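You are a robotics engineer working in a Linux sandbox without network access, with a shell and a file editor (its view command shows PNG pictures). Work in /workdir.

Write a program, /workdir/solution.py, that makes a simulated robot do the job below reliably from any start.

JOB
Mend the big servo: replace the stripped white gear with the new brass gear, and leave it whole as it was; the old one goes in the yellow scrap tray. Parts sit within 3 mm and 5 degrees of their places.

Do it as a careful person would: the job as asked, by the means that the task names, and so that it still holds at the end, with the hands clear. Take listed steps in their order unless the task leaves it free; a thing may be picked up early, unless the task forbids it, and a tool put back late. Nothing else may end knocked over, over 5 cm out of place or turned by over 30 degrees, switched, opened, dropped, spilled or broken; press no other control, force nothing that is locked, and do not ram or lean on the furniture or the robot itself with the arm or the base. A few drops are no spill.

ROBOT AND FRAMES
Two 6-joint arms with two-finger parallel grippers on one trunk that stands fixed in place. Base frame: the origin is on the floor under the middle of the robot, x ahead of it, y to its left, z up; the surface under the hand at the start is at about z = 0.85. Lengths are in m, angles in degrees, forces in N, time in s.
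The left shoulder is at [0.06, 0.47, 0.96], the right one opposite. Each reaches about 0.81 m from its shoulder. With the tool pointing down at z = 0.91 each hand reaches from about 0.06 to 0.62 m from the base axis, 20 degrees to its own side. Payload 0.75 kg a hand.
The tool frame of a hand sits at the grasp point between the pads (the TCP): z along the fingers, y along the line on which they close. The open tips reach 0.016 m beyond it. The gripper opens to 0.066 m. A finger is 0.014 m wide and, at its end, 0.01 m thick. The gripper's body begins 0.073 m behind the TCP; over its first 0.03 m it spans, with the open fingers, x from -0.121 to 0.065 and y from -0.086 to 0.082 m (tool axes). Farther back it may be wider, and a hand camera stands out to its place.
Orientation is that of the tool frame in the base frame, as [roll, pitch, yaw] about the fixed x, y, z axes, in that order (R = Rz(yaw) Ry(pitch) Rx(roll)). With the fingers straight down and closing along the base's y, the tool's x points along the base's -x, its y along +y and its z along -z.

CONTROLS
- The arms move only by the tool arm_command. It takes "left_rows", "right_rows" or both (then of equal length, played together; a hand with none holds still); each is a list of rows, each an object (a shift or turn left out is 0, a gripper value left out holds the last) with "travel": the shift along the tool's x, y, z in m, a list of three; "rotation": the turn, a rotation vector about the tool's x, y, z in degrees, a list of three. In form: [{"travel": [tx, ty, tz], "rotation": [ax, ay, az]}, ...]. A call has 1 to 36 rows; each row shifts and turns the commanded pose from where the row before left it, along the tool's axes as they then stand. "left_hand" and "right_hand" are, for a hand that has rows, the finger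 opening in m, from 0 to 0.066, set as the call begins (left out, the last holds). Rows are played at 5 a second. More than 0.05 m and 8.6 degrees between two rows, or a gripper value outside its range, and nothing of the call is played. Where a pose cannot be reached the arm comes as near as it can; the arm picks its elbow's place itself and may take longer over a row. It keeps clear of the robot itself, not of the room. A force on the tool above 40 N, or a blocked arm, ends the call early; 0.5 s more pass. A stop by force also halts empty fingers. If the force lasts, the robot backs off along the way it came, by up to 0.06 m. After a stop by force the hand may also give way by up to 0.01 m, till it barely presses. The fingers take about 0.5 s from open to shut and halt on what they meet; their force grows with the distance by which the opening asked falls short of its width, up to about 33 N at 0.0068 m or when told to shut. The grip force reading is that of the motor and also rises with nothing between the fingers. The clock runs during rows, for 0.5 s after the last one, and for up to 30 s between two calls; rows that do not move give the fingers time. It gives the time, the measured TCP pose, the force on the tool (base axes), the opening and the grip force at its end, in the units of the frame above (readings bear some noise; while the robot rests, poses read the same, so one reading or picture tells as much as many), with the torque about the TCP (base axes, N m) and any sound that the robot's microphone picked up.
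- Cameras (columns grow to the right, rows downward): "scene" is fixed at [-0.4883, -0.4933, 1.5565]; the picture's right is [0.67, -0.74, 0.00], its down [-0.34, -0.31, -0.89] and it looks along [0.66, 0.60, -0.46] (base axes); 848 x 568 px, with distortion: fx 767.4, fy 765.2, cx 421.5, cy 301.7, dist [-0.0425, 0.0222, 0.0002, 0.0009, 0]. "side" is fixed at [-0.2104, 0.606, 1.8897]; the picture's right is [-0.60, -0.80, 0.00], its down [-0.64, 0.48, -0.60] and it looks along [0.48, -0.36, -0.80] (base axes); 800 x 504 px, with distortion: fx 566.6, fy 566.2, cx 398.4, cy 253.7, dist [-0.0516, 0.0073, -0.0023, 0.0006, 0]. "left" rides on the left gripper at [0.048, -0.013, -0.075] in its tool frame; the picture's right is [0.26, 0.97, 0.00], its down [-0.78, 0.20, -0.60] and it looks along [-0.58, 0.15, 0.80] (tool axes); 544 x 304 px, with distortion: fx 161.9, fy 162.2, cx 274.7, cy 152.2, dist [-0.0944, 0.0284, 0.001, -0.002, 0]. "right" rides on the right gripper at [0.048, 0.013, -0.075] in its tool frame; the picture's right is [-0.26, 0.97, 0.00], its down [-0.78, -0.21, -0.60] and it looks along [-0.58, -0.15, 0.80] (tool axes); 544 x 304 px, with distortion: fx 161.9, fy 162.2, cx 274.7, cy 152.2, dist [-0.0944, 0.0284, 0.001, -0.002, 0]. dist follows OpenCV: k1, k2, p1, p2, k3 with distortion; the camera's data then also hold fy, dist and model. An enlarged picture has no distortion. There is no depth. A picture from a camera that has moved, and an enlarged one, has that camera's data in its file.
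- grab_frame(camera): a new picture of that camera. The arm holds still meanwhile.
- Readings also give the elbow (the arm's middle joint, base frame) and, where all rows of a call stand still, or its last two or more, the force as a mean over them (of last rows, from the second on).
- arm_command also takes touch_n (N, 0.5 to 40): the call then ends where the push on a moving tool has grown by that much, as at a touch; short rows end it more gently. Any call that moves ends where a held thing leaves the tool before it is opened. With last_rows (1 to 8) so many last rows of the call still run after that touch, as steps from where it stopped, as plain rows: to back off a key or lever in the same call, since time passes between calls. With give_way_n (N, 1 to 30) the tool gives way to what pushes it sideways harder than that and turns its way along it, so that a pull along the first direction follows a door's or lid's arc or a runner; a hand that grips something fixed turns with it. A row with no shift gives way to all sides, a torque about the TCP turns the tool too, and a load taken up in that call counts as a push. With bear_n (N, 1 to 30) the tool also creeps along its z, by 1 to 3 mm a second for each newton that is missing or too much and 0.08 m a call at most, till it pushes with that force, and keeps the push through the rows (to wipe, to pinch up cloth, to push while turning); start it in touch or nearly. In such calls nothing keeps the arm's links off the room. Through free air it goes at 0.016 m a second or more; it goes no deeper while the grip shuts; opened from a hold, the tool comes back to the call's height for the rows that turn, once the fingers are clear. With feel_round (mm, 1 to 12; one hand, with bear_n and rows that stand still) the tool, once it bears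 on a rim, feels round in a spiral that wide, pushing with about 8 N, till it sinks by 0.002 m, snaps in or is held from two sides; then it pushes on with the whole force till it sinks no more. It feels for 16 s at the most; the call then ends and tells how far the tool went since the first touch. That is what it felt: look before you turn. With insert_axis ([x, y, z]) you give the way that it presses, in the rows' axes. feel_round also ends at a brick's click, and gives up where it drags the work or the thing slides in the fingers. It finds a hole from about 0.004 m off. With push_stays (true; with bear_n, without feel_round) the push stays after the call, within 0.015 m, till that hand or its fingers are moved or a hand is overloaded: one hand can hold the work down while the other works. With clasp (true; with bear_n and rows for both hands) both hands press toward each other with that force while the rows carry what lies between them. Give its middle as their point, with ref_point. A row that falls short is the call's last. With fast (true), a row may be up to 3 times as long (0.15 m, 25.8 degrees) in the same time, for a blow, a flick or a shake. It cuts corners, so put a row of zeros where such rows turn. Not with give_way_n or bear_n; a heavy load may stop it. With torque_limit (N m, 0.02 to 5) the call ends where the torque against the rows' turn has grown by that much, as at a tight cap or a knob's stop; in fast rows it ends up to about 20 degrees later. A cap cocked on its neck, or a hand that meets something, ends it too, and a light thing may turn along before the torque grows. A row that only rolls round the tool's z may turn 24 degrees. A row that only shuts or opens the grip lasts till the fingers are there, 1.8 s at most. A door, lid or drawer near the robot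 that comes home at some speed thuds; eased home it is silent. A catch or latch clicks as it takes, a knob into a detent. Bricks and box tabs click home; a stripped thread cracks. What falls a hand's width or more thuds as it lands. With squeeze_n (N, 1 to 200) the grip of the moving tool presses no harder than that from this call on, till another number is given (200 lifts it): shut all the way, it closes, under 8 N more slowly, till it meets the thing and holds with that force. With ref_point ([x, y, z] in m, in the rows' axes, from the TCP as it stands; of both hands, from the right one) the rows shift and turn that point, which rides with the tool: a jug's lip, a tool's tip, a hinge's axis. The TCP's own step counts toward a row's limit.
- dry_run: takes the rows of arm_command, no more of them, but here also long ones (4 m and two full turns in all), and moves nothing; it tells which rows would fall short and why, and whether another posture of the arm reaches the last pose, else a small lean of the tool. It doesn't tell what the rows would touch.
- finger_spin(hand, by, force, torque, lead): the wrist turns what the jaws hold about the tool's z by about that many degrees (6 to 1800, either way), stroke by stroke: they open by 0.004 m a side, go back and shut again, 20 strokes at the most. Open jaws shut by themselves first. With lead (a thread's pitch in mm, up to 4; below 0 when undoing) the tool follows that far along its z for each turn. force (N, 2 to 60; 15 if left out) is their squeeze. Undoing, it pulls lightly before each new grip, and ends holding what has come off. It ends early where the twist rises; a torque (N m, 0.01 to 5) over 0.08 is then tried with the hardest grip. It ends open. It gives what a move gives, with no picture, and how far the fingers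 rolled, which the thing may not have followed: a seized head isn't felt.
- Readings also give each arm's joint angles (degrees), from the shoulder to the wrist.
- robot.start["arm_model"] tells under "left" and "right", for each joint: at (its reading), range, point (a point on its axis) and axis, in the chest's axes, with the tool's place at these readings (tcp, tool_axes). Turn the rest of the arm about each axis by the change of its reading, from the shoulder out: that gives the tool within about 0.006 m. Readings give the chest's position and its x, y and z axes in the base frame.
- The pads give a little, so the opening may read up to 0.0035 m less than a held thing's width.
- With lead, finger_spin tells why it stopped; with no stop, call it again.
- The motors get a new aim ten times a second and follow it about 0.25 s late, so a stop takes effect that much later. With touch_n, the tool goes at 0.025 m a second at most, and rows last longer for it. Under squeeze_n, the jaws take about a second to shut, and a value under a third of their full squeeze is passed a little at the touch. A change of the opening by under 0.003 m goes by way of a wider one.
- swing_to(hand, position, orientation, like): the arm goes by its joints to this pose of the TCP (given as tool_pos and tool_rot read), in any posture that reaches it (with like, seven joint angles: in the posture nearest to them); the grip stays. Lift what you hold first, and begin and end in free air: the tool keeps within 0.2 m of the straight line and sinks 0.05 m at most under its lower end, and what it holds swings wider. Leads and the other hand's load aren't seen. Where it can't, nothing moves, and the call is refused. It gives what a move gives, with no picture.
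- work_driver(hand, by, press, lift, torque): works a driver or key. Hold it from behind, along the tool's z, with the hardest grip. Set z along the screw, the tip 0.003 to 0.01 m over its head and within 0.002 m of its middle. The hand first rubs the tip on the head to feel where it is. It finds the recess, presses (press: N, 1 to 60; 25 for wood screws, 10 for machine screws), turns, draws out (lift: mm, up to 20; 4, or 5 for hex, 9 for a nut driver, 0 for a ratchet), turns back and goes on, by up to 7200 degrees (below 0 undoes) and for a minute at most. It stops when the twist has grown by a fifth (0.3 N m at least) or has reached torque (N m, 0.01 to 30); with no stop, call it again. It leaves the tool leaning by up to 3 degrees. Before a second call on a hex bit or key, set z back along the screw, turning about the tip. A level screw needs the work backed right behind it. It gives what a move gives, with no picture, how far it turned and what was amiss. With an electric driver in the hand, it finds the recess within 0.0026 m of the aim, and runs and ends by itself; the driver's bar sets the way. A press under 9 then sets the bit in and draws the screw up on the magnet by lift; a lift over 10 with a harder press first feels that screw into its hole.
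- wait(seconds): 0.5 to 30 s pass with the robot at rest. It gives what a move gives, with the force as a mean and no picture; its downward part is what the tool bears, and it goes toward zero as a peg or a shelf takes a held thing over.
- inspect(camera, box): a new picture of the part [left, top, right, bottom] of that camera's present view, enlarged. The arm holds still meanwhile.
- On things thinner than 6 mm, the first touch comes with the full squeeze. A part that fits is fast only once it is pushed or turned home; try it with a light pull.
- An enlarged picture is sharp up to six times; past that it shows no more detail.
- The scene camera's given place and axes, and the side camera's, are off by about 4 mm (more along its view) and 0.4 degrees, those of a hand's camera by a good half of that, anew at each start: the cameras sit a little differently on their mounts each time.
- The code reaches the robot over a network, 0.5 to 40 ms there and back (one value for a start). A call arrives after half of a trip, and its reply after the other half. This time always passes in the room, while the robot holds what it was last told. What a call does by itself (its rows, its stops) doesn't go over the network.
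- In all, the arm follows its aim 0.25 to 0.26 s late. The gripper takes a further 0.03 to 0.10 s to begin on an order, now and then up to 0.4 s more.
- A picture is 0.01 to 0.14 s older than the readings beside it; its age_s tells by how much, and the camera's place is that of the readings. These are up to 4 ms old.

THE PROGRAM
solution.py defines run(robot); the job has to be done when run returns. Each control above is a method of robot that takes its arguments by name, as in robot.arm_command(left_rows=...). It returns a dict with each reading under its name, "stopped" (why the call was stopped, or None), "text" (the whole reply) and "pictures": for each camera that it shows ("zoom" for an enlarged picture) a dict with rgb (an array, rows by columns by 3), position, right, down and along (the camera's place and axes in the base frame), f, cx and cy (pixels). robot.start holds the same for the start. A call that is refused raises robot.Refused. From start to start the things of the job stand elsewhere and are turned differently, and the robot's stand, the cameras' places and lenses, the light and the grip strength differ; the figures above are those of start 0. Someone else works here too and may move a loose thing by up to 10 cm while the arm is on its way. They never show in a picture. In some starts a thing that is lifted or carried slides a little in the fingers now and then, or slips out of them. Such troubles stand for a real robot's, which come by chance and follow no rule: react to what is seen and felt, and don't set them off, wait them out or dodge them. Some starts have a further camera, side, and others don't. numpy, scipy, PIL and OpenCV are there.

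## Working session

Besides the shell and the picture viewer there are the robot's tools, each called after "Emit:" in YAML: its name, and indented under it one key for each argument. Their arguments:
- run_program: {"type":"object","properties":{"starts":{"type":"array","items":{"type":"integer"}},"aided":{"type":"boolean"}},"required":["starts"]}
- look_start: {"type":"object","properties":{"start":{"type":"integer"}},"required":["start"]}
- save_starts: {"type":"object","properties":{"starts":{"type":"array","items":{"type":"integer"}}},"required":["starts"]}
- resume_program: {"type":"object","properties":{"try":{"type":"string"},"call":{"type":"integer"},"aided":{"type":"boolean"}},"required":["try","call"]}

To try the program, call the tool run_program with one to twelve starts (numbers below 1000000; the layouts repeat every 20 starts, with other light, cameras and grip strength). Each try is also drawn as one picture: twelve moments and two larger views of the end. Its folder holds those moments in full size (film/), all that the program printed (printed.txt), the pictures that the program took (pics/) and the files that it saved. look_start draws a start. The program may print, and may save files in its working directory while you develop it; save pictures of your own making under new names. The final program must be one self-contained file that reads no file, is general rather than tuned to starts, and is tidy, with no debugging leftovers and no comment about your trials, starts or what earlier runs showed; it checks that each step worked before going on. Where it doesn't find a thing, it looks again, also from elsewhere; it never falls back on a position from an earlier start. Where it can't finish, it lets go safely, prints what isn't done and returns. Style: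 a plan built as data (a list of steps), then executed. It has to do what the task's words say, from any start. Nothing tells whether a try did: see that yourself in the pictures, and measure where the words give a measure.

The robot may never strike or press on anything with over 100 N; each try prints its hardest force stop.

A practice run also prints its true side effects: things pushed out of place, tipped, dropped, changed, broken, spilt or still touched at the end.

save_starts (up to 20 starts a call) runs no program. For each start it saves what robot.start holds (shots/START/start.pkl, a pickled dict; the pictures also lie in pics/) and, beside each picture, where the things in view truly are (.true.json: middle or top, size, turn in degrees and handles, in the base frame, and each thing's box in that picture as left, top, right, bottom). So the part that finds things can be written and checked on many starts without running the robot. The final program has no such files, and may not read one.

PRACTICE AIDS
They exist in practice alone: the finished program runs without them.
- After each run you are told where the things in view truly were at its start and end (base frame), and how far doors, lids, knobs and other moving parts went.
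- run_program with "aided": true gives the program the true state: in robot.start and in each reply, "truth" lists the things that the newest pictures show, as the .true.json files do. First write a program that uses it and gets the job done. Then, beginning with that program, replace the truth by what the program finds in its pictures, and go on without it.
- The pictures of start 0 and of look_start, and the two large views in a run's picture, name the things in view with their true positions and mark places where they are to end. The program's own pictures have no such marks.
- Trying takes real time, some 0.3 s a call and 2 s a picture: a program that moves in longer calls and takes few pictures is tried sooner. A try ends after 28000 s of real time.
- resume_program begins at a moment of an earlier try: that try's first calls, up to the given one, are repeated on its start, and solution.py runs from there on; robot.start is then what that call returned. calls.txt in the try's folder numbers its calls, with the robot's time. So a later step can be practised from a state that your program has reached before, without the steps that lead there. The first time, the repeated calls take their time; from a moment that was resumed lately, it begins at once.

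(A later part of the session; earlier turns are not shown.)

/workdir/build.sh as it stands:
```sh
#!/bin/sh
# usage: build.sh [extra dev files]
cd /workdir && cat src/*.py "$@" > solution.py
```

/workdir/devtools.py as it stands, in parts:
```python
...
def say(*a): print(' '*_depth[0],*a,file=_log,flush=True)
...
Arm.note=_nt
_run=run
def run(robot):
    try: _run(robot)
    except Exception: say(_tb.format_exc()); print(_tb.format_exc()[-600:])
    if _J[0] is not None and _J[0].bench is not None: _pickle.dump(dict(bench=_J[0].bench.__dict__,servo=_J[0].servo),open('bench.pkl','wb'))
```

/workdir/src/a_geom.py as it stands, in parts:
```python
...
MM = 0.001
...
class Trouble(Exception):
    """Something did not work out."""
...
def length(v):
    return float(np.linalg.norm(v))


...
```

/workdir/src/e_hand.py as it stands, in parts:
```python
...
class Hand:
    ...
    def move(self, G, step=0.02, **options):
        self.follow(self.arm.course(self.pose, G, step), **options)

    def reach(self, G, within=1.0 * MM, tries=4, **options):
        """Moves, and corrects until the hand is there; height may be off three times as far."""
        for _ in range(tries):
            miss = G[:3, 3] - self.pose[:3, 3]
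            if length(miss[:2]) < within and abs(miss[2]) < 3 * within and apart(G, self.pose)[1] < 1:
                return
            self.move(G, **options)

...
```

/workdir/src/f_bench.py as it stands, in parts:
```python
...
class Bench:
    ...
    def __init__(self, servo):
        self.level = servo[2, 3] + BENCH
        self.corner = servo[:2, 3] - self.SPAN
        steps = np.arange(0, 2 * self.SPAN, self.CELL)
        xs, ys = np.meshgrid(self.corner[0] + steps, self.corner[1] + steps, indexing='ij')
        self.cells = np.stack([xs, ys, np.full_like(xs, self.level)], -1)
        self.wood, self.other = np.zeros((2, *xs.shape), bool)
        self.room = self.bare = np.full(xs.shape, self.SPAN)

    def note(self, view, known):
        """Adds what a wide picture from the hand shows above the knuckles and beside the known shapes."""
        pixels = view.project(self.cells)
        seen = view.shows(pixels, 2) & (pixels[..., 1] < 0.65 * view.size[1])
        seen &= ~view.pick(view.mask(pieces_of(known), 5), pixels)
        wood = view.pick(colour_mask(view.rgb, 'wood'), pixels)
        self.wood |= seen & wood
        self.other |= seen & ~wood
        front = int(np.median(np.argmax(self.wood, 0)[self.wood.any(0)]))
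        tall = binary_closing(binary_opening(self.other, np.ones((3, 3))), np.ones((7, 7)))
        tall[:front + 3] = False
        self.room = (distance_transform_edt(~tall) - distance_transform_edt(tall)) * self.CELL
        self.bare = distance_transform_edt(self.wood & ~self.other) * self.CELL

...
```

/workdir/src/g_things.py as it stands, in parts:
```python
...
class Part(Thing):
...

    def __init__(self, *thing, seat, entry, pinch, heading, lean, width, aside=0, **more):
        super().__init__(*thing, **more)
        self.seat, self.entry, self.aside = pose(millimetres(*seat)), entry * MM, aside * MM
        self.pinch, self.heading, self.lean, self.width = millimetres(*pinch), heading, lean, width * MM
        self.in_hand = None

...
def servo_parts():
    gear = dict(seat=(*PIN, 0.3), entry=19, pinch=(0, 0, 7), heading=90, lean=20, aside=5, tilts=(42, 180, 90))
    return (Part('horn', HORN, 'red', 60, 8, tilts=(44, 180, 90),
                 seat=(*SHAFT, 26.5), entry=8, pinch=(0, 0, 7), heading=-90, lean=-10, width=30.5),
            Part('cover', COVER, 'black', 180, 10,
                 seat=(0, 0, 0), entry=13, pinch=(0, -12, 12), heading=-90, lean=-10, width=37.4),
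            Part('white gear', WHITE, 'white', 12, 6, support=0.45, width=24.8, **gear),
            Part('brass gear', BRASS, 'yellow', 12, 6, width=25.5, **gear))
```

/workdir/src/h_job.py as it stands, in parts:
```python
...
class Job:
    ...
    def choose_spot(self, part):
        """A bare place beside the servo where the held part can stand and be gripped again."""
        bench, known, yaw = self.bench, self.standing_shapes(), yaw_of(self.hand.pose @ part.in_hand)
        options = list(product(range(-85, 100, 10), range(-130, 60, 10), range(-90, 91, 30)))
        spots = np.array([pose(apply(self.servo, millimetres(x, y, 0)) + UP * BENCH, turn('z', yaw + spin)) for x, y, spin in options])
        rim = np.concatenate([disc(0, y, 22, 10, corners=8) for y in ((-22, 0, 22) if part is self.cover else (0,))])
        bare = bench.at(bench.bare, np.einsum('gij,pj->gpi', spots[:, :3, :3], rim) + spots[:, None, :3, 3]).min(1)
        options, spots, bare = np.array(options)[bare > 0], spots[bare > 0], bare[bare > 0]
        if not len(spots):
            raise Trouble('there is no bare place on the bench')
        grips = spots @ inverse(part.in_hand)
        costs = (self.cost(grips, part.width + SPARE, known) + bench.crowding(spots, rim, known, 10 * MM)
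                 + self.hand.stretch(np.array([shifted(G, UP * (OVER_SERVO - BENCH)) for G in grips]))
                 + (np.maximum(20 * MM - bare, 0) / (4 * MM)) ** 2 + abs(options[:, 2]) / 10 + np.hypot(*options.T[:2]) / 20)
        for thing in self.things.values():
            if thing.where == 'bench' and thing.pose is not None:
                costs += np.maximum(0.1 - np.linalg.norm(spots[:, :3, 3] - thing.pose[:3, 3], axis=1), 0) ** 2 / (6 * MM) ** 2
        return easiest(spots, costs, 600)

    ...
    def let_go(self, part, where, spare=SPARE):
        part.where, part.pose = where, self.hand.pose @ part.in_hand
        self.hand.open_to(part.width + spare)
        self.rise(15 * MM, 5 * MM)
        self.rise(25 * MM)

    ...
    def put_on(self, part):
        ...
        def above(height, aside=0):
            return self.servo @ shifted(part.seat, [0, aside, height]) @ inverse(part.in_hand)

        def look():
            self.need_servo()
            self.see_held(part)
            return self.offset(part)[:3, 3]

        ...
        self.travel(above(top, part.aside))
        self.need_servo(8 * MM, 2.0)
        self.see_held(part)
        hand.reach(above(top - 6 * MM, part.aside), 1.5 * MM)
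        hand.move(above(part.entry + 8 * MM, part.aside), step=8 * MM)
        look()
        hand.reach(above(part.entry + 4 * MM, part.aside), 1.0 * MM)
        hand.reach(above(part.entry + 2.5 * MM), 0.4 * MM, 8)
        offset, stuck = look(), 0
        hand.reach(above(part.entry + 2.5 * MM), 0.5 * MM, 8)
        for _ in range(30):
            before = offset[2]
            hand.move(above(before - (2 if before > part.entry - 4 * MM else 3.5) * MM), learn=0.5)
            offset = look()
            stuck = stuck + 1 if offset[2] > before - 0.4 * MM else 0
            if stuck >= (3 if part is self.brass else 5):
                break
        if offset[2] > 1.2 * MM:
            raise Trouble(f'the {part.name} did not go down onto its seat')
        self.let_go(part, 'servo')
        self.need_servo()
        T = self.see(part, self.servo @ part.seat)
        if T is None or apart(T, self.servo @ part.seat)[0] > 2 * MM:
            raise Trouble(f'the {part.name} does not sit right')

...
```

```bash
cd /workdir; grep -v "^ *#" runs/022_start1/log.txt | cut -c1-170
```

```text
 > find_servo t=0
  > spot_servo side 0.85 t=6
  = [ 311.7   83.3  890.6] [ 0.0  0.0 -0.1]
 > survey t=6
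  > look_over [ 0.3  0.2  0.9] t=6
   easiest 2 #40/88
   > travel [-86.6 121.4 141.3] h-180 l-10 0.066 t=6
    easiest 9 #0/12
  > look_over [ 0.3  0.1  0.9] t=11
   easiest 2 #40/88
   > travel [-87.4 -20.4 143.7] h-180 l-10 0.066 t=11
    easiest 164 #0/12
  > recognise tray t=15
  > recognise brass gear t=15
  > look_over [ 0.4  0.1  0.9] t=15
   easiest 2 #40/88
   > travel [-17.4   9.7 143.7] h-180 l-10 0.066 t=15
    easiest 6 #0/12
 > shift horn bench t=19
  > take horn t=19
   > travel [  0.0 -19.0  78.5] h-90 l10 0.0465 t=19
    easiest 18 #0/12
   @held horn w30.5 grip [-0.4 -0.1  0.1] [-0.3  0.2  0.2] off [-0.5  0.3  0.1] [ 0.2 -0.4 -0.1] F [-3.2, 6.1, 1.6]
   > lift horn True t=30
    HEARD heard: pop
    @held horn w30.5 grip [-0.3 -0.1  0.1] [-0.2 -0.0  0.2] off [-0.8  1.0 19.7] [ 0.4 -0.1 -0.0] F [-0.3, 1.7, -9.5]
  > set_down horn t=36
   > choose_spot horn t=36
    easiest 8 #170/1108
   = [-75.0 -80.0 -50.0] [  0.0   0.0 -30.0]
   > travel [-74.7 -79.8  -8.2] h-120 l10 t=36
    easiest 11 #9/12
   @held horn w30.5 grip [-0.3 -0.3 -0.2] [ 0.1 -0.0  0.3] off [-76.5 -63.2 -36.1] [ -1.1  -0.5 -30.4] F [2.2, -4.1, 6.4]
   > let_go horn bench t=44
 > shift cover bench t=49
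  > take cover t=49
   > travel [  0.0 -12.0  57.0] h-90 l10 0.0534 t=49
    easiest 11 #6/12
   @held cover w36.9 grip [-0.6  0.1  1.4] [-1.0 -0.4 -0.0] off [ 0.4 -0.0  0.1] [-0.4 -0.8 -0.1] F [8.6, -14.9, 4.8]
   > lift cover True t=61
    HEARD heard: pop
    @held cover w36.9 grip [-0.6  0.1  1.4] [-1.0 -0.3 -0.1] off [  0.3   0.2  47.5] [-0.4 -0.6  0.1] F [-1.9, 0.8, -9.3]
  > set_down cover t=68
   > choose_spot cover t=68
    easiest 20 #23/570
   = [-85.0  10.0 -50.0] [ 0.0  0.0  0.1]
   > travel [-85.1  -1.7  -4.5] h-90 l10 t=68
    easiest 34 #9/12
   @held cover w36.9 grip [-0.4  0.3  1.5] [-2.2 -1.2 -0.4] off [-84.2   7.8  -7.3] [-2.7 -1.3  0.1] F [2.0, -2.3, 7.3]
   > let_go cover bench t=75
 > shift white gear tray t=79
  > take white gear t=79
   > travel [  0.0   1.1  52.3] h90 l-20 0.0408 t=79
    easiest 47 #6/12
   @held white gear w24.8 grip [-0.3 -0.1  1.3] [-1.9  0.2 -5.7] off [ 0.1 -0.3  0.6] [-0.4 -0.3 -6.2] F [-2.9, 2.8, 0.3]
   > lift white gear True t=94
    @held white gear w24.8 grip [ 0.1 -0.2  0.8] [-1.6  0.4 -5.5] off [-0.0  4.4 47.5] [-0.5 -0.5 -6.2] F [-1.4, 0.6, -10.3]
  > scrap white gear t=104
   > choose_drop white gear t=104
    easiest 21 #16/405
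   = [  -5.9 -237.4  -37.0] h112 l-30
   > travel [  -5.9 -237.4    8.0] h112 l-30 t=104
    easiest 76 #6/12
   @held white gear w24.8 grip [-0.2 -0.2  1.1] [-1.8  0.5 -5.7] off [  -4.4 -238.6    4.5] [-10.1  -3.0  15.6] F [-13.4, 32.6, -4.2]
   > choose_drop white gear t=109
    easiest 20 #16/405
   = [  -5.0 -236.3  -36.9] h112 l-30
   > let_go white gear tray 0.01 t=115
 > shift brass gear servo t=119
  > take brass gear t=119
   > choose_grip brass gear t=119
    easiest 10 #148/210
   = [ 0.0  0.0  7.0] [122.0 122.0 -10.7]
   > travel [  38.3 -102.0   -1.6] h164 l-10 0.0415 t=119
    easiest 25 #0/12
   @held brass gear w25.9 grip [ 0.2 -0.2  0.6] [-0.3 10.0  0.2] off [  38.6 -104.8  -51.6] [-0.7  0.2 73.7] F [2.8, -2.6, -0.5]
   > lift brass gear False t=136
    @held brass gear w25.9 grip [ 0.2 -0.2  0.6] [-0.3  9.9  0.2] off [  36.5 -104.5  -22.8] [-0.1  0.4 73.4] F [-1.6, 2.8, -9.8]
  > put_on brass gear t=139
   > travel [-0.2  6.1 54.4] h90 l-10 t=139
    easiest 25 #6/12
   @held brass gear w25.9 grip [ 0.2 -0.2  0.7] [-0.2  9.9  0.2] off [  1.4   5.5  51.9] [-0.5 -0.6  0.5] F [12.3, -17.1, 2.2]
   @held brass gear w25.9 grip [ 0.2 -0.2  0.7] [-0.2  9.9  0.2] off [  0.7   4.8  27.2] [-0.0 -0.0 -0.3] F [3.1, -3.5, 6.4]
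   @held brass gear w25.9 grip [ 0.2 -0.2  0.8] [-0.1  9.8  0.2] off [  0.1   0.0  20.5] [ 0.2 -0.1  0.2] F [-9.4, 14.4, -2.9]
   @held brass gear w25.9 grip [ 0.2 -0.2  0.8] [-0.1  9.8  0.2] off [-0.2 -0.5 18.7] [-0.1 -0.0  0.1] F [2.2, -5.1, 5.6]
   @held brass gear w25.9 grip [ 0.2 -0.2  0.8] [-0.2  9.7  0.2] off [-0.0 -0.5 17.5] [-0.1  0.0  0.2] F [0.7, -2.5, 6.9]
   @held brass gear w25.9 grip [ 0.2 -0.2  0.8] [-0.2  9.8  0.2] off [ 0.1 -0.4 15.3] [-0.1 -0.0  0.1] F [1.4, -3.2, 6.2]
   @held brass gear w25.9 grip [ 0.2 -0.2  0.8] [-0.2  9.7  0.2] off [-0.2  0.3 13.2] [ 0.1 -0.0 -0.3] F [3.1, -4.4, 7.2]
   @held brass gear w25.9 grip [ 0.2 -0.2  0.8] [-0.2  9.8  0.2] off [ 0.1  0.4  9.5] [-0.1 -0.0  0.0] F [3.0, -4.1, 5.3]
   @held brass gear w25.9 grip [ 0.1 -0.2  0.9] [-0.1  9.7  0.2] off [ 0.1  0.4  4.7] [ 0.3  0.1  0.1] F [-1.2, 2.6, 1.9]
   @held brass gear w25.9 grip [ 0.1 -0.2  0.9] [-0.1  9.8  0.2] off [-0.2 -0.3  1.1] [-0.2 -0.1 -0.4] F [4.3, -5.4, 6.1]
   @held brass gear w25.9 grip [ 0.2 -0.2  0.8] [-0.0  9.9  0.3] off [-0.3 -0.1 -0.1] [-0.3 -0.1  0.1] F [-3.2, 7.1, 4.4]
   @held brass gear w25.9 grip [ 0.1 -0.2  1.0] [-0.1  9.6  0.2] off [-0.2  0.1  0.0] [-0.0 -0.0  0.1] F [-1.3, 2.8, 10.6]
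   @held brass gear w25.9 grip [ 0.2 -0.2  0.6] [  0.0  10.1   0.3] off [ 0.1 -0.7 -0.3] [-0.7 -0.2  0.0] F [2.1, -2.0, 15.5]
   @held brass gear w25.9 grip [ 0.1 -0.2  1.0] [-0.1  9.4  0.2] off [ 0.1 -0.3  0.0] [ 0.5 -0.0 -0.2] F [-9.7, 14.0, 3.7]
   > let_go brass gear servo t=178
 > shift cover servo t=183
  > take cover t=183
   > choose_grip cover t=183
    easiest 10 #7/14
   = [  0.0 -12.0  12.0] [ 122.0 -122.0   10.7]
   > travel [-83.6  -5.0   8.0] h-90 l11 0.0534 t=183
    easiest 45 #6/12
   @held cover w37.5 grip [ 0.3 -0.3  0.3] [ 3.1  0.1  0.7] off [-76.0   9.5 -51.3] [ 0.4 -0.4  0.6] F [-0.2, -0.8, 0.8]
   > lift cover False t=202
    @held cover w37.5 grip [ 0.1 -0.0  0.8] [ 0.6 -1.7  0.0] off [-75.5   9.7 -18.9] [-0.9 -3.0  0.3] F [-0.5, 1.4, -9.4]
  > put_on cover t=204
   > travel [  0.0 -12.3  59.2] h-90 l8 t=204
    easiest 21 #6/12
   @held cover w37.4 grip [ 0.4 -0.5  1.2] [ 3.0 -1.8  0.5] off [-8.6 -1.3 51.8] [ 0.2  2.0  0.0] F [-11.6, 15.6, -5.3]
   @held cover w37.4 grip [ 0.4 -0.5  1.1] [ 3.1 -1.6  0.5] off [ 0.4 -0.5 21.8] [ 0.0  0.0 -0.3] F [3.3, -4.3, 6.4]
   @held cover w37.4 grip [ 0.4 -0.5  1.1] [ 3.0 -1.7  0.5] off [ 0.1 -0.4 15.2] [-0.3 -0.1 -0.1] F [2.2, -2.4, 6.6]
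   @held cover w37.4 grip [ 0.4 -0.5  1.1] [ 3.0 -1.7  0.5] off [-0.3 -0.1 13.5] [-0.2 -0.1 -0.0] F [3.7, -3.7, 6.5]
   @held cover w37.4 grip [ 0.4 -0.5  1.1] [ 3.0 -1.6  0.5] off [-0.2 -0.2 12.3] [-0.1 -0.0  0.0] F [-0.5, 2.1, 5.6]
   @held cover w37.4 grip [ 0.4 -0.5  1.1] [ 3.0 -1.6  0.5] off [-0.1  0.2 11.9] [-0.0 -0.1  0.0] F [0.9, 0.0, 8.4]
   @held cover w37.4 grip [ 0.4 -0.5  1.1] [ 3.0 -1.6  0.5] off [-0.3  1.5  8.4] [-0.3  0.2  0.1] F [0.9, -0.9, 4.3]
   @held cover w37.4 grip [ 0.4 -0.5  1.1] [ 2.9 -1.6  0.5] off [ 0.0  0.7  4.3] [ 0.6  0.2  0.1] F [-8.9, 15.1, -0.8]
   @held cover w37.4 grip [ 0.3 -0.4  1.2] [ 2.7 -1.4  0.5] off [ 0.2  0.5  0.8] [ 0.5 -0.2 -0.1] F [7.9, -9.9, 8.8]
   HEARD heard: snap
   @held cover w37.4 grip [ 0.7 -0.4  1.2] [ 2.5 -2.6  0.4] off [-0.3  0.9 -0.2] [-1.0 -0.1 -0.0] F [5.0, -6.1, 7.9]
   @held cover w37.2 grip [ 1.0 -0.5  1.4] [ 2.6 -3.7  0.1] off [-0.3  1.3 -0.2] [-1.3 -0.0 -0.0] F [-12.6, 22.0, 4.6]
   @held cover w37.2 grip [ 1.4 -0.9  1.5] [ 4.8 -4.3  0.2] off [-1.1  1.8 -0.3] [-0.8  2.4 -0.2] F [-12.9, 25.3, 6.3]
   @held cover w37.9 grip [ 2.6 -0.9  2.4] [ 4.6 -6.9  0.6] off [-0.6  2.6 -1.2] [-2.4  0.1  0.4] F [0.1, 5.5, 24.5]
   STOPPED stopped in row 2 (left hand): the force on the tool passed its limit at 40 N (the readings are from after the stop); the commanded pose is now the measured one
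   TROUBLE the left arm stopped: stopped in row 2 (left hand): the force on the tool passed its limit at 40 N (the readings are from after the stop); the commanded pose i
  > recover cover t=230
   HEARD heard: pop
  > put_on cover t=242
   > travel [  0.9 -15.0  58.1] h-90 l3 t=242
    easiest 4 #6/12
   @held cover w37.6 grip [-0.1 -0.4  2.9] [ 2.5 -6.9 -0.4] off [ 0.4 -3.3 46.9] [-0.7 -2.2 -0.5] F [8.9, -15.1, -0.5]
   @held cover w37.6 grip [-0.1 -0.5  2.9] [ 3.0 -7.1 -0.3] off [ 0.2 -0.8 21.7] [-0.2  0.5 -0.1] F [2.4, -3.4, 6.4]
   @held cover w37.6 grip [ 0.0 -0.5  2.8] [ 3.0 -7.1 -0.3] off [-0.2  0.0 14.1] [-0.1  0.1  0.1] F [8.1, -12.1, 2.7]
   @held cover w37.6 grip [ 0.0 -0.6  2.8] [ 3.1 -7.1 -0.3] off [  0.1   0.4  11.6] [-0.3  0.0 -0.0] F [2.9, -4.3, 3.9]
   @held cover w37.6 grip [ 0.0 -0.6  2.8] [ 3.1 -7.1 -0.3] off [  0.2   0.3  11.7] [-0.2  0.1  0.0] F [-4.7, 7.7, 2.8]
   @held cover w37.5 grip [ 0.0 -0.5  2.8] [ 3.0 -7.2 -0.3] off [  0.6   0.3  11.8] [ 0.1 -0.5 -0.1] F [-5.8, 12.1, 2.8]
   @held cover w37.5 grip [ 0.0 -0.5  2.8] [ 3.0 -7.2 -0.3] off [  0.5   0.4  11.6] [-0.3 -0.4 -0.0] F [-7.7, 11.8, 2.8]
   @held cover w37.5 grip [ 0.0 -0.5  2.8] [ 3.0 -7.1 -0.3] off [  0.3   0.3  11.6] [ 0.0  0.2  0.1] F [-10.7, 17.5, -0.6]
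   @held cover w37.5 grip [-0.0 -0.5  3.0] [ 2.5 -7.2 -0.4] off [  0.3   0.6  10.2] [ 0.2 -0.3 -0.1] F [2.0, -1.9, 8.8]
   @held cover w37.5 grip [-0.0 -0.5  3.0] [ 2.3 -7.2 -0.4] off [ 0.2  0.9  6.3] [-0.3 -0.3  0.1] F [-0.1, -0.1, 8.3]
   @held cover w37.6 grip [-0.2 -0.5  3.0] [ 2.4 -7.1 -0.4] off [-0.0  0.4  1.8] [ 1.0  0.1  0.3] F [-13.2, 22.8, -0.8]
   HEARD heard: snap
   @held cover w37.6 grip [-0.2 -0.4  3.1] [ 2.0 -7.4 -0.5] off [ 0.1  0.1  0.5] [ 0.4 -0.4 -0.2] F [6.7, -10.1, 8.4]
   @held cover w37.6 grip [-0.3 -0.3  3.3] [ 1.4 -7.5 -0.5] off [-0.1  0.1  0.3] [ 0.1 -0.7 -0.2] F [4.0, -3.6, 17.6]
   @held cover w37.3 grip [-0.2 -0.3  3.4] [ 1.1 -7.0 -0.4] off [-0.1  0.1  0.3] [ 0.1 -0.6 -0.2] F [0.6, 1.7, 18.8]
   @held cover w37.3 grip [-0.2 -0.2  3.6] [ 0.6 -6.8 -0.4] off [ 0.0  0.1  0.5] [ 0.1 -0.7 -0.2] F [-0.6, 1.8, 19.5]
   @held cover w37.3 grip [-0.1 -0.1  3.7] [ 0.2 -6.4 -0.4] off [-0.1  0.2  0.5] [ 0.1 -0.8 -0.1] F [0.2, 1.4, 23.2]
   @held cover w37.3 grip [-0.1 -0.0  3.8] [-0.3 -6.1 -0.5] off [-0.2  0.2  0.3] [-0.1 -0.8 -0.0] F [-5.6, 9.6, 18.9]
   > let_go cover servo t=270
 > shift horn servo t=275
  > take horn t=275
   > choose_grip horn t=275
    easiest 0 #105/210
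   = [ 0.0  0.0  7.0] [ 122.0 -122.0   10.7]
   > travel [-74.8 -79.9   1.7] h-120 l9 0.0465 t=275
    easiest 47 #9/12
   @held horn w30.5 grip [-0.4 -0.1  0.7] [-0.4  0.1 -0.2] off [-71.9 -60.0 -75.3] [  0.6  -0.2 -29.7] F [9.1, -15.5, 0.9]
   > lift horn False t=284
    @held horn w30.5 grip [-0.4 -0.2  0.6] [-0.2  0.0 -0.2] off [-73.4 -57.6 -48.9] [  1.4   0.8 -29.7] F [-0.9, 2.4, -9.7]
  > put_on horn t=285
   > travel [  0.2 -18.7  54.3] h-90 l10 t=285
    easiest 10 #6/12
   @held horn w30.5 grip [-0.5 -0.1  0.9] [-0.4  0.0 -0.3] off [-1.4 -1.4 20.2] [ 0.2 -0.4  0.0] F [5.5, -10.1, -2.5]
   @held horn w30.5 grip [-0.5 -0.1  0.8] [-0.5  0.1 -0.3] off [-0.5  0.8 15.5] [-0.0  0.0 -0.1] F [1.8, -1.1, 2.3]
   @held horn w30.5 grip [-0.5 -0.1  0.9] [-0.5  0.1 -0.3] off [ 0.1 -0.0 10.3] [-0.2  0.0  0.1] F [3.6, -3.5, 7.1]
   @held horn w30.5 grip [-0.5 -0.1  0.8] [-0.5  0.1 -0.3] off [ 0.0  0.0  8.7] [-0.1 -0.0 -0.2] F [1.2, -1.1, 5.6]
   @held horn w30.5 grip [-0.5 -0.1  0.9] [-0.5  0.1 -0.3] off [ 0.2 -0.4  6.4] [-0.0  0.1  0.3] F [-0.4, 2.5, 4.6]
   @held horn w30.5 grip [-0.5 -0.1  0.8] [-0.5  0.1 -0.3] off [ 0.0 -0.1  4.9] [ 0.0  0.0 -0.0] F [2.5, -3.3, 7.1]
   @held horn w30.5 grip [-0.5 -0.1  0.8] [-0.5  0.1 -0.3] off [ 0.1 -0.5  3.8] [ 0.2  0.0 -0.0] F [2.1, -1.4, 6.7]
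   @held horn w30.5 grip [-0.5 -0.1  0.8] [-0.5  0.1 -0.3] off [ 0.1 -0.4  0.8] [ 0.2 -0.1 -0.1] F [3.4, -3.6, 8.6]
   HEARD heard: snap
   @held horn w30.5 grip [-0.4 -0.1  0.9] [-0.6  0.6 -0.3] off [-0.1 -0.1 -0.1] [ 0.4 -0.3 -0.1] F [6.6, -7.1, 15.5]
   @held horn w30.5 grip [-0.4 -0.1  1.0] [-0.6  1.3 -0.3] off [-0.1 -0.1  0.0] [ 0.4 -0.3 -0.2] F [5.8, -6.7, 17.3]
   @held horn w30.5 grip [-0.3 -0.1  1.0] [-0.6  2.1 -0.5] off [-0.1 -0.2 -0.0] [ 0.4 -0.4 -0.1] F [4.5, -5.5, 18.3]
   @held horn w30.5 grip [-0.1 -0.0  1.2] [-1.0  3.1 -0.5] off [ 0.0 -0.3 -0.1] [ 0.8 -0.4 -0.1] F [2.4, -3.4, 19.6]
   @held horn w30.5 grip [ 0.1  0.0  1.3] [-1.3  4.4 -0.7] off [-0.0 -0.3 -0.1] [ 0.9 -0.5 -0.2] F [4.6, -4.6, 16.9]
   @held horn w30.5 grip [ 0.3 -0.0  1.3] [-1.5  5.8 -0.9] off [-0.1  0.3 -0.2] [ 0.4 -0.4 -0.1] F [4.2, -4.5, 18.2]
   > let_go horn servo t=312
 > withdraw t=316
  > look_over [ 0.3  0.0  0.9] t=316
   easiest 2 #40/88
   > travel [-87.3 -50.4 143.7] h-180 l-10 0.066 t=316
    easiest 18 #6/12
```

View /workdir/runs/022_start1/film.png

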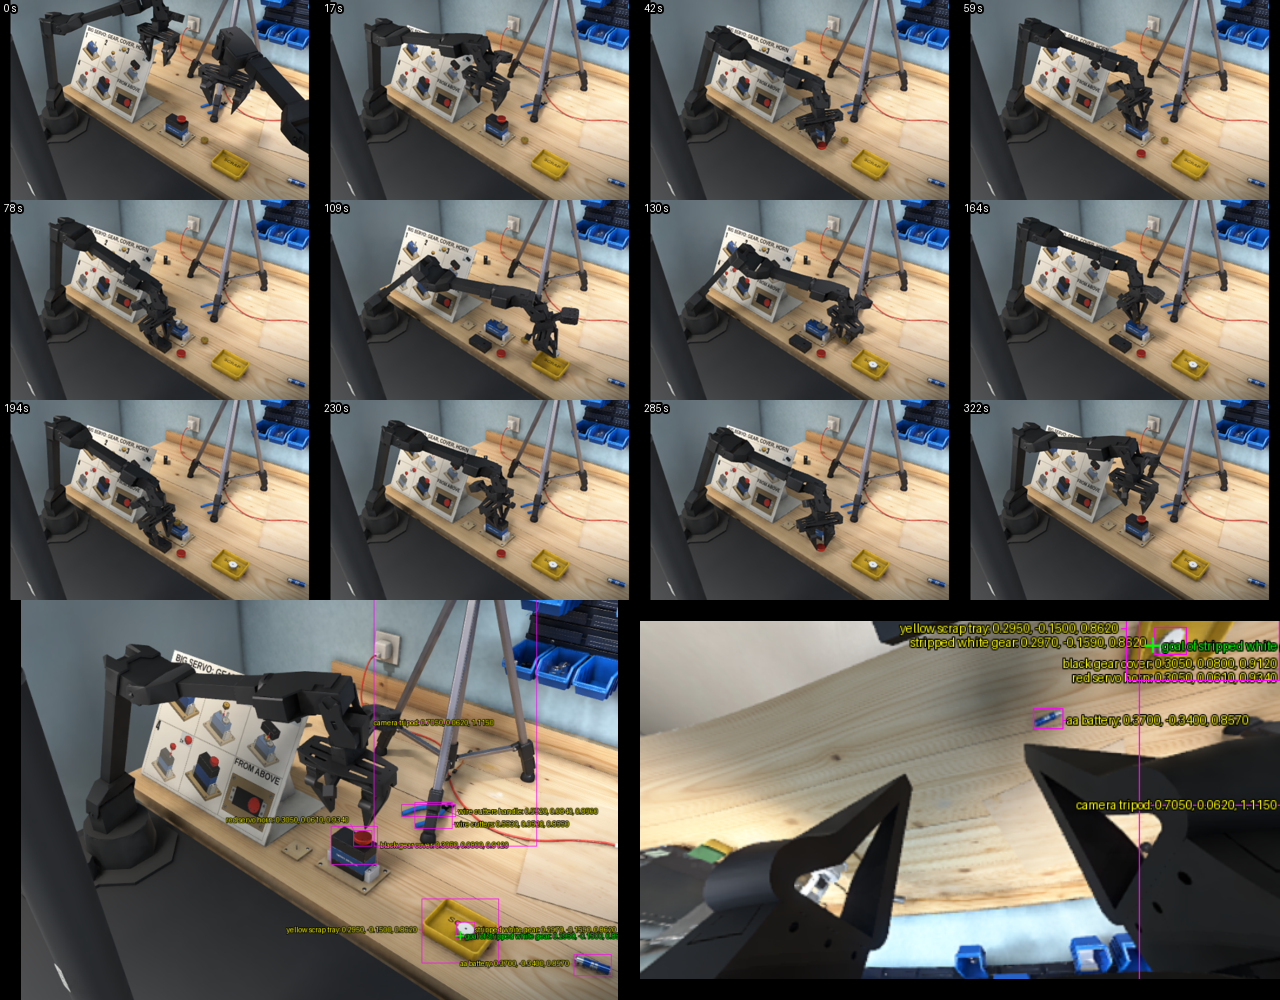

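```bash
cd /workdir && python3 - <<'E'
s=open('src/h_job.py').read()
a=s.index("        offset, stuck = look(), 0"); b=s.index("        self.let_go(part, 'servo')")
s=s[:a]+'''        height, stuck = look()[2], 0
        hand.reach(above(part.entry + 2.5 * MM), 0.5 * MM, 8)
        hand.arm.heard.clear()
        while not any('snap' in sound for sound in hand.arm.heard):
            hand.move(above(height - (2 if height > part.entry - 4 * MM else 3.5) * MM), learn=0.5)
            before, height = height, look()[2]
            stuck = stuck + 1 if height > before - 0.4 * MM else 0
            if not part.snaps and stuck and height < 1.2 * MM:
                break
            if stuck >= (5 if part.snaps else 3):
                raise Trouble(f'the {part.name} did not go down onto its seat')
'''+s[b:]
s=s.replace('''        for thing in self.things.values():
            if thing.where == 'bench' and thing.pose is not None:
                costs += np.maximum(0.1''','''        costs += np.maximum(bench.front + 0.08 - spots[:, 0, 3], 0) ** 2 / (10 * MM) ** 2
        for thing in self.things.values():
            if thing.where == 'bench' and thing.pose is not None:
                costs += np.maximum(0.1''')
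open('src/h_job.py','w').write(s)
s=open('src/f_bench.py').read()
s=s.replace("        tall = binary_closing","        self.front = self.corner[0] + front * self.CELL\n        tall = binary_closing")
s=s.replace("self.SPAN)\n\n    def note","self.SPAN)\n        self.front = self.corner[0]\n\n    def note")
open('src/f_bench.py','w').write(s)
s=open('src/g_things.py').read()
s=s.replace("width, aside=0, **more","width, aside=0, snaps=True, **more").replace("        self.in_hand = None","        self.snaps, self.in_hand = snaps, None").replace("aside=5,","aside=5, snaps=False,")
open('src/g_things.py','w').write(s)
s=open('devtools.py').read()
s=s.replace("_run=run\n",'''_seen={}
def _truth(reply):
    for t in reply.get('truth') or []:
        if 'centre' not in t: continue
        c=np.array(t['centre']); key=(c,t.get('tilt',0))
        if t['name']=='black gear cover' and 'origin' not in _seen: _seen['origin']=c-[0,0,.012]
        held=_J[0] and _J[0].held and _J[0].held.name in t['name']
        old=_seen.get(t['name'])
        if not held and 'origin' in _seen and (old is None or length(old[0]-c)>.0015 or abs(old[1]-key[1])>4):
            _seen[t['name']]=key; say('TRUE',t['name'],(c-_seen['origin'])*1000,'yaw',t.get('yaw'),'tilt',t.get('tilt'))
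class _Robot:
    def __init__(s,r): s.r=r; _truth(r.start)
    def __getattr__(s,k): return getattr(s.r,k)
    def inspect(s,**k):
        reply=s.r.inspect(**k); _truth(reply); return reply
_run=run
''').replace("try: _run(robot)","try: _run(_Robot(robot))")
open('devtools.py','w').write(s)
E
./build.sh devtools.py; python3 -c "import solution"; rm -f log.txt
```

```text
(no output)
```

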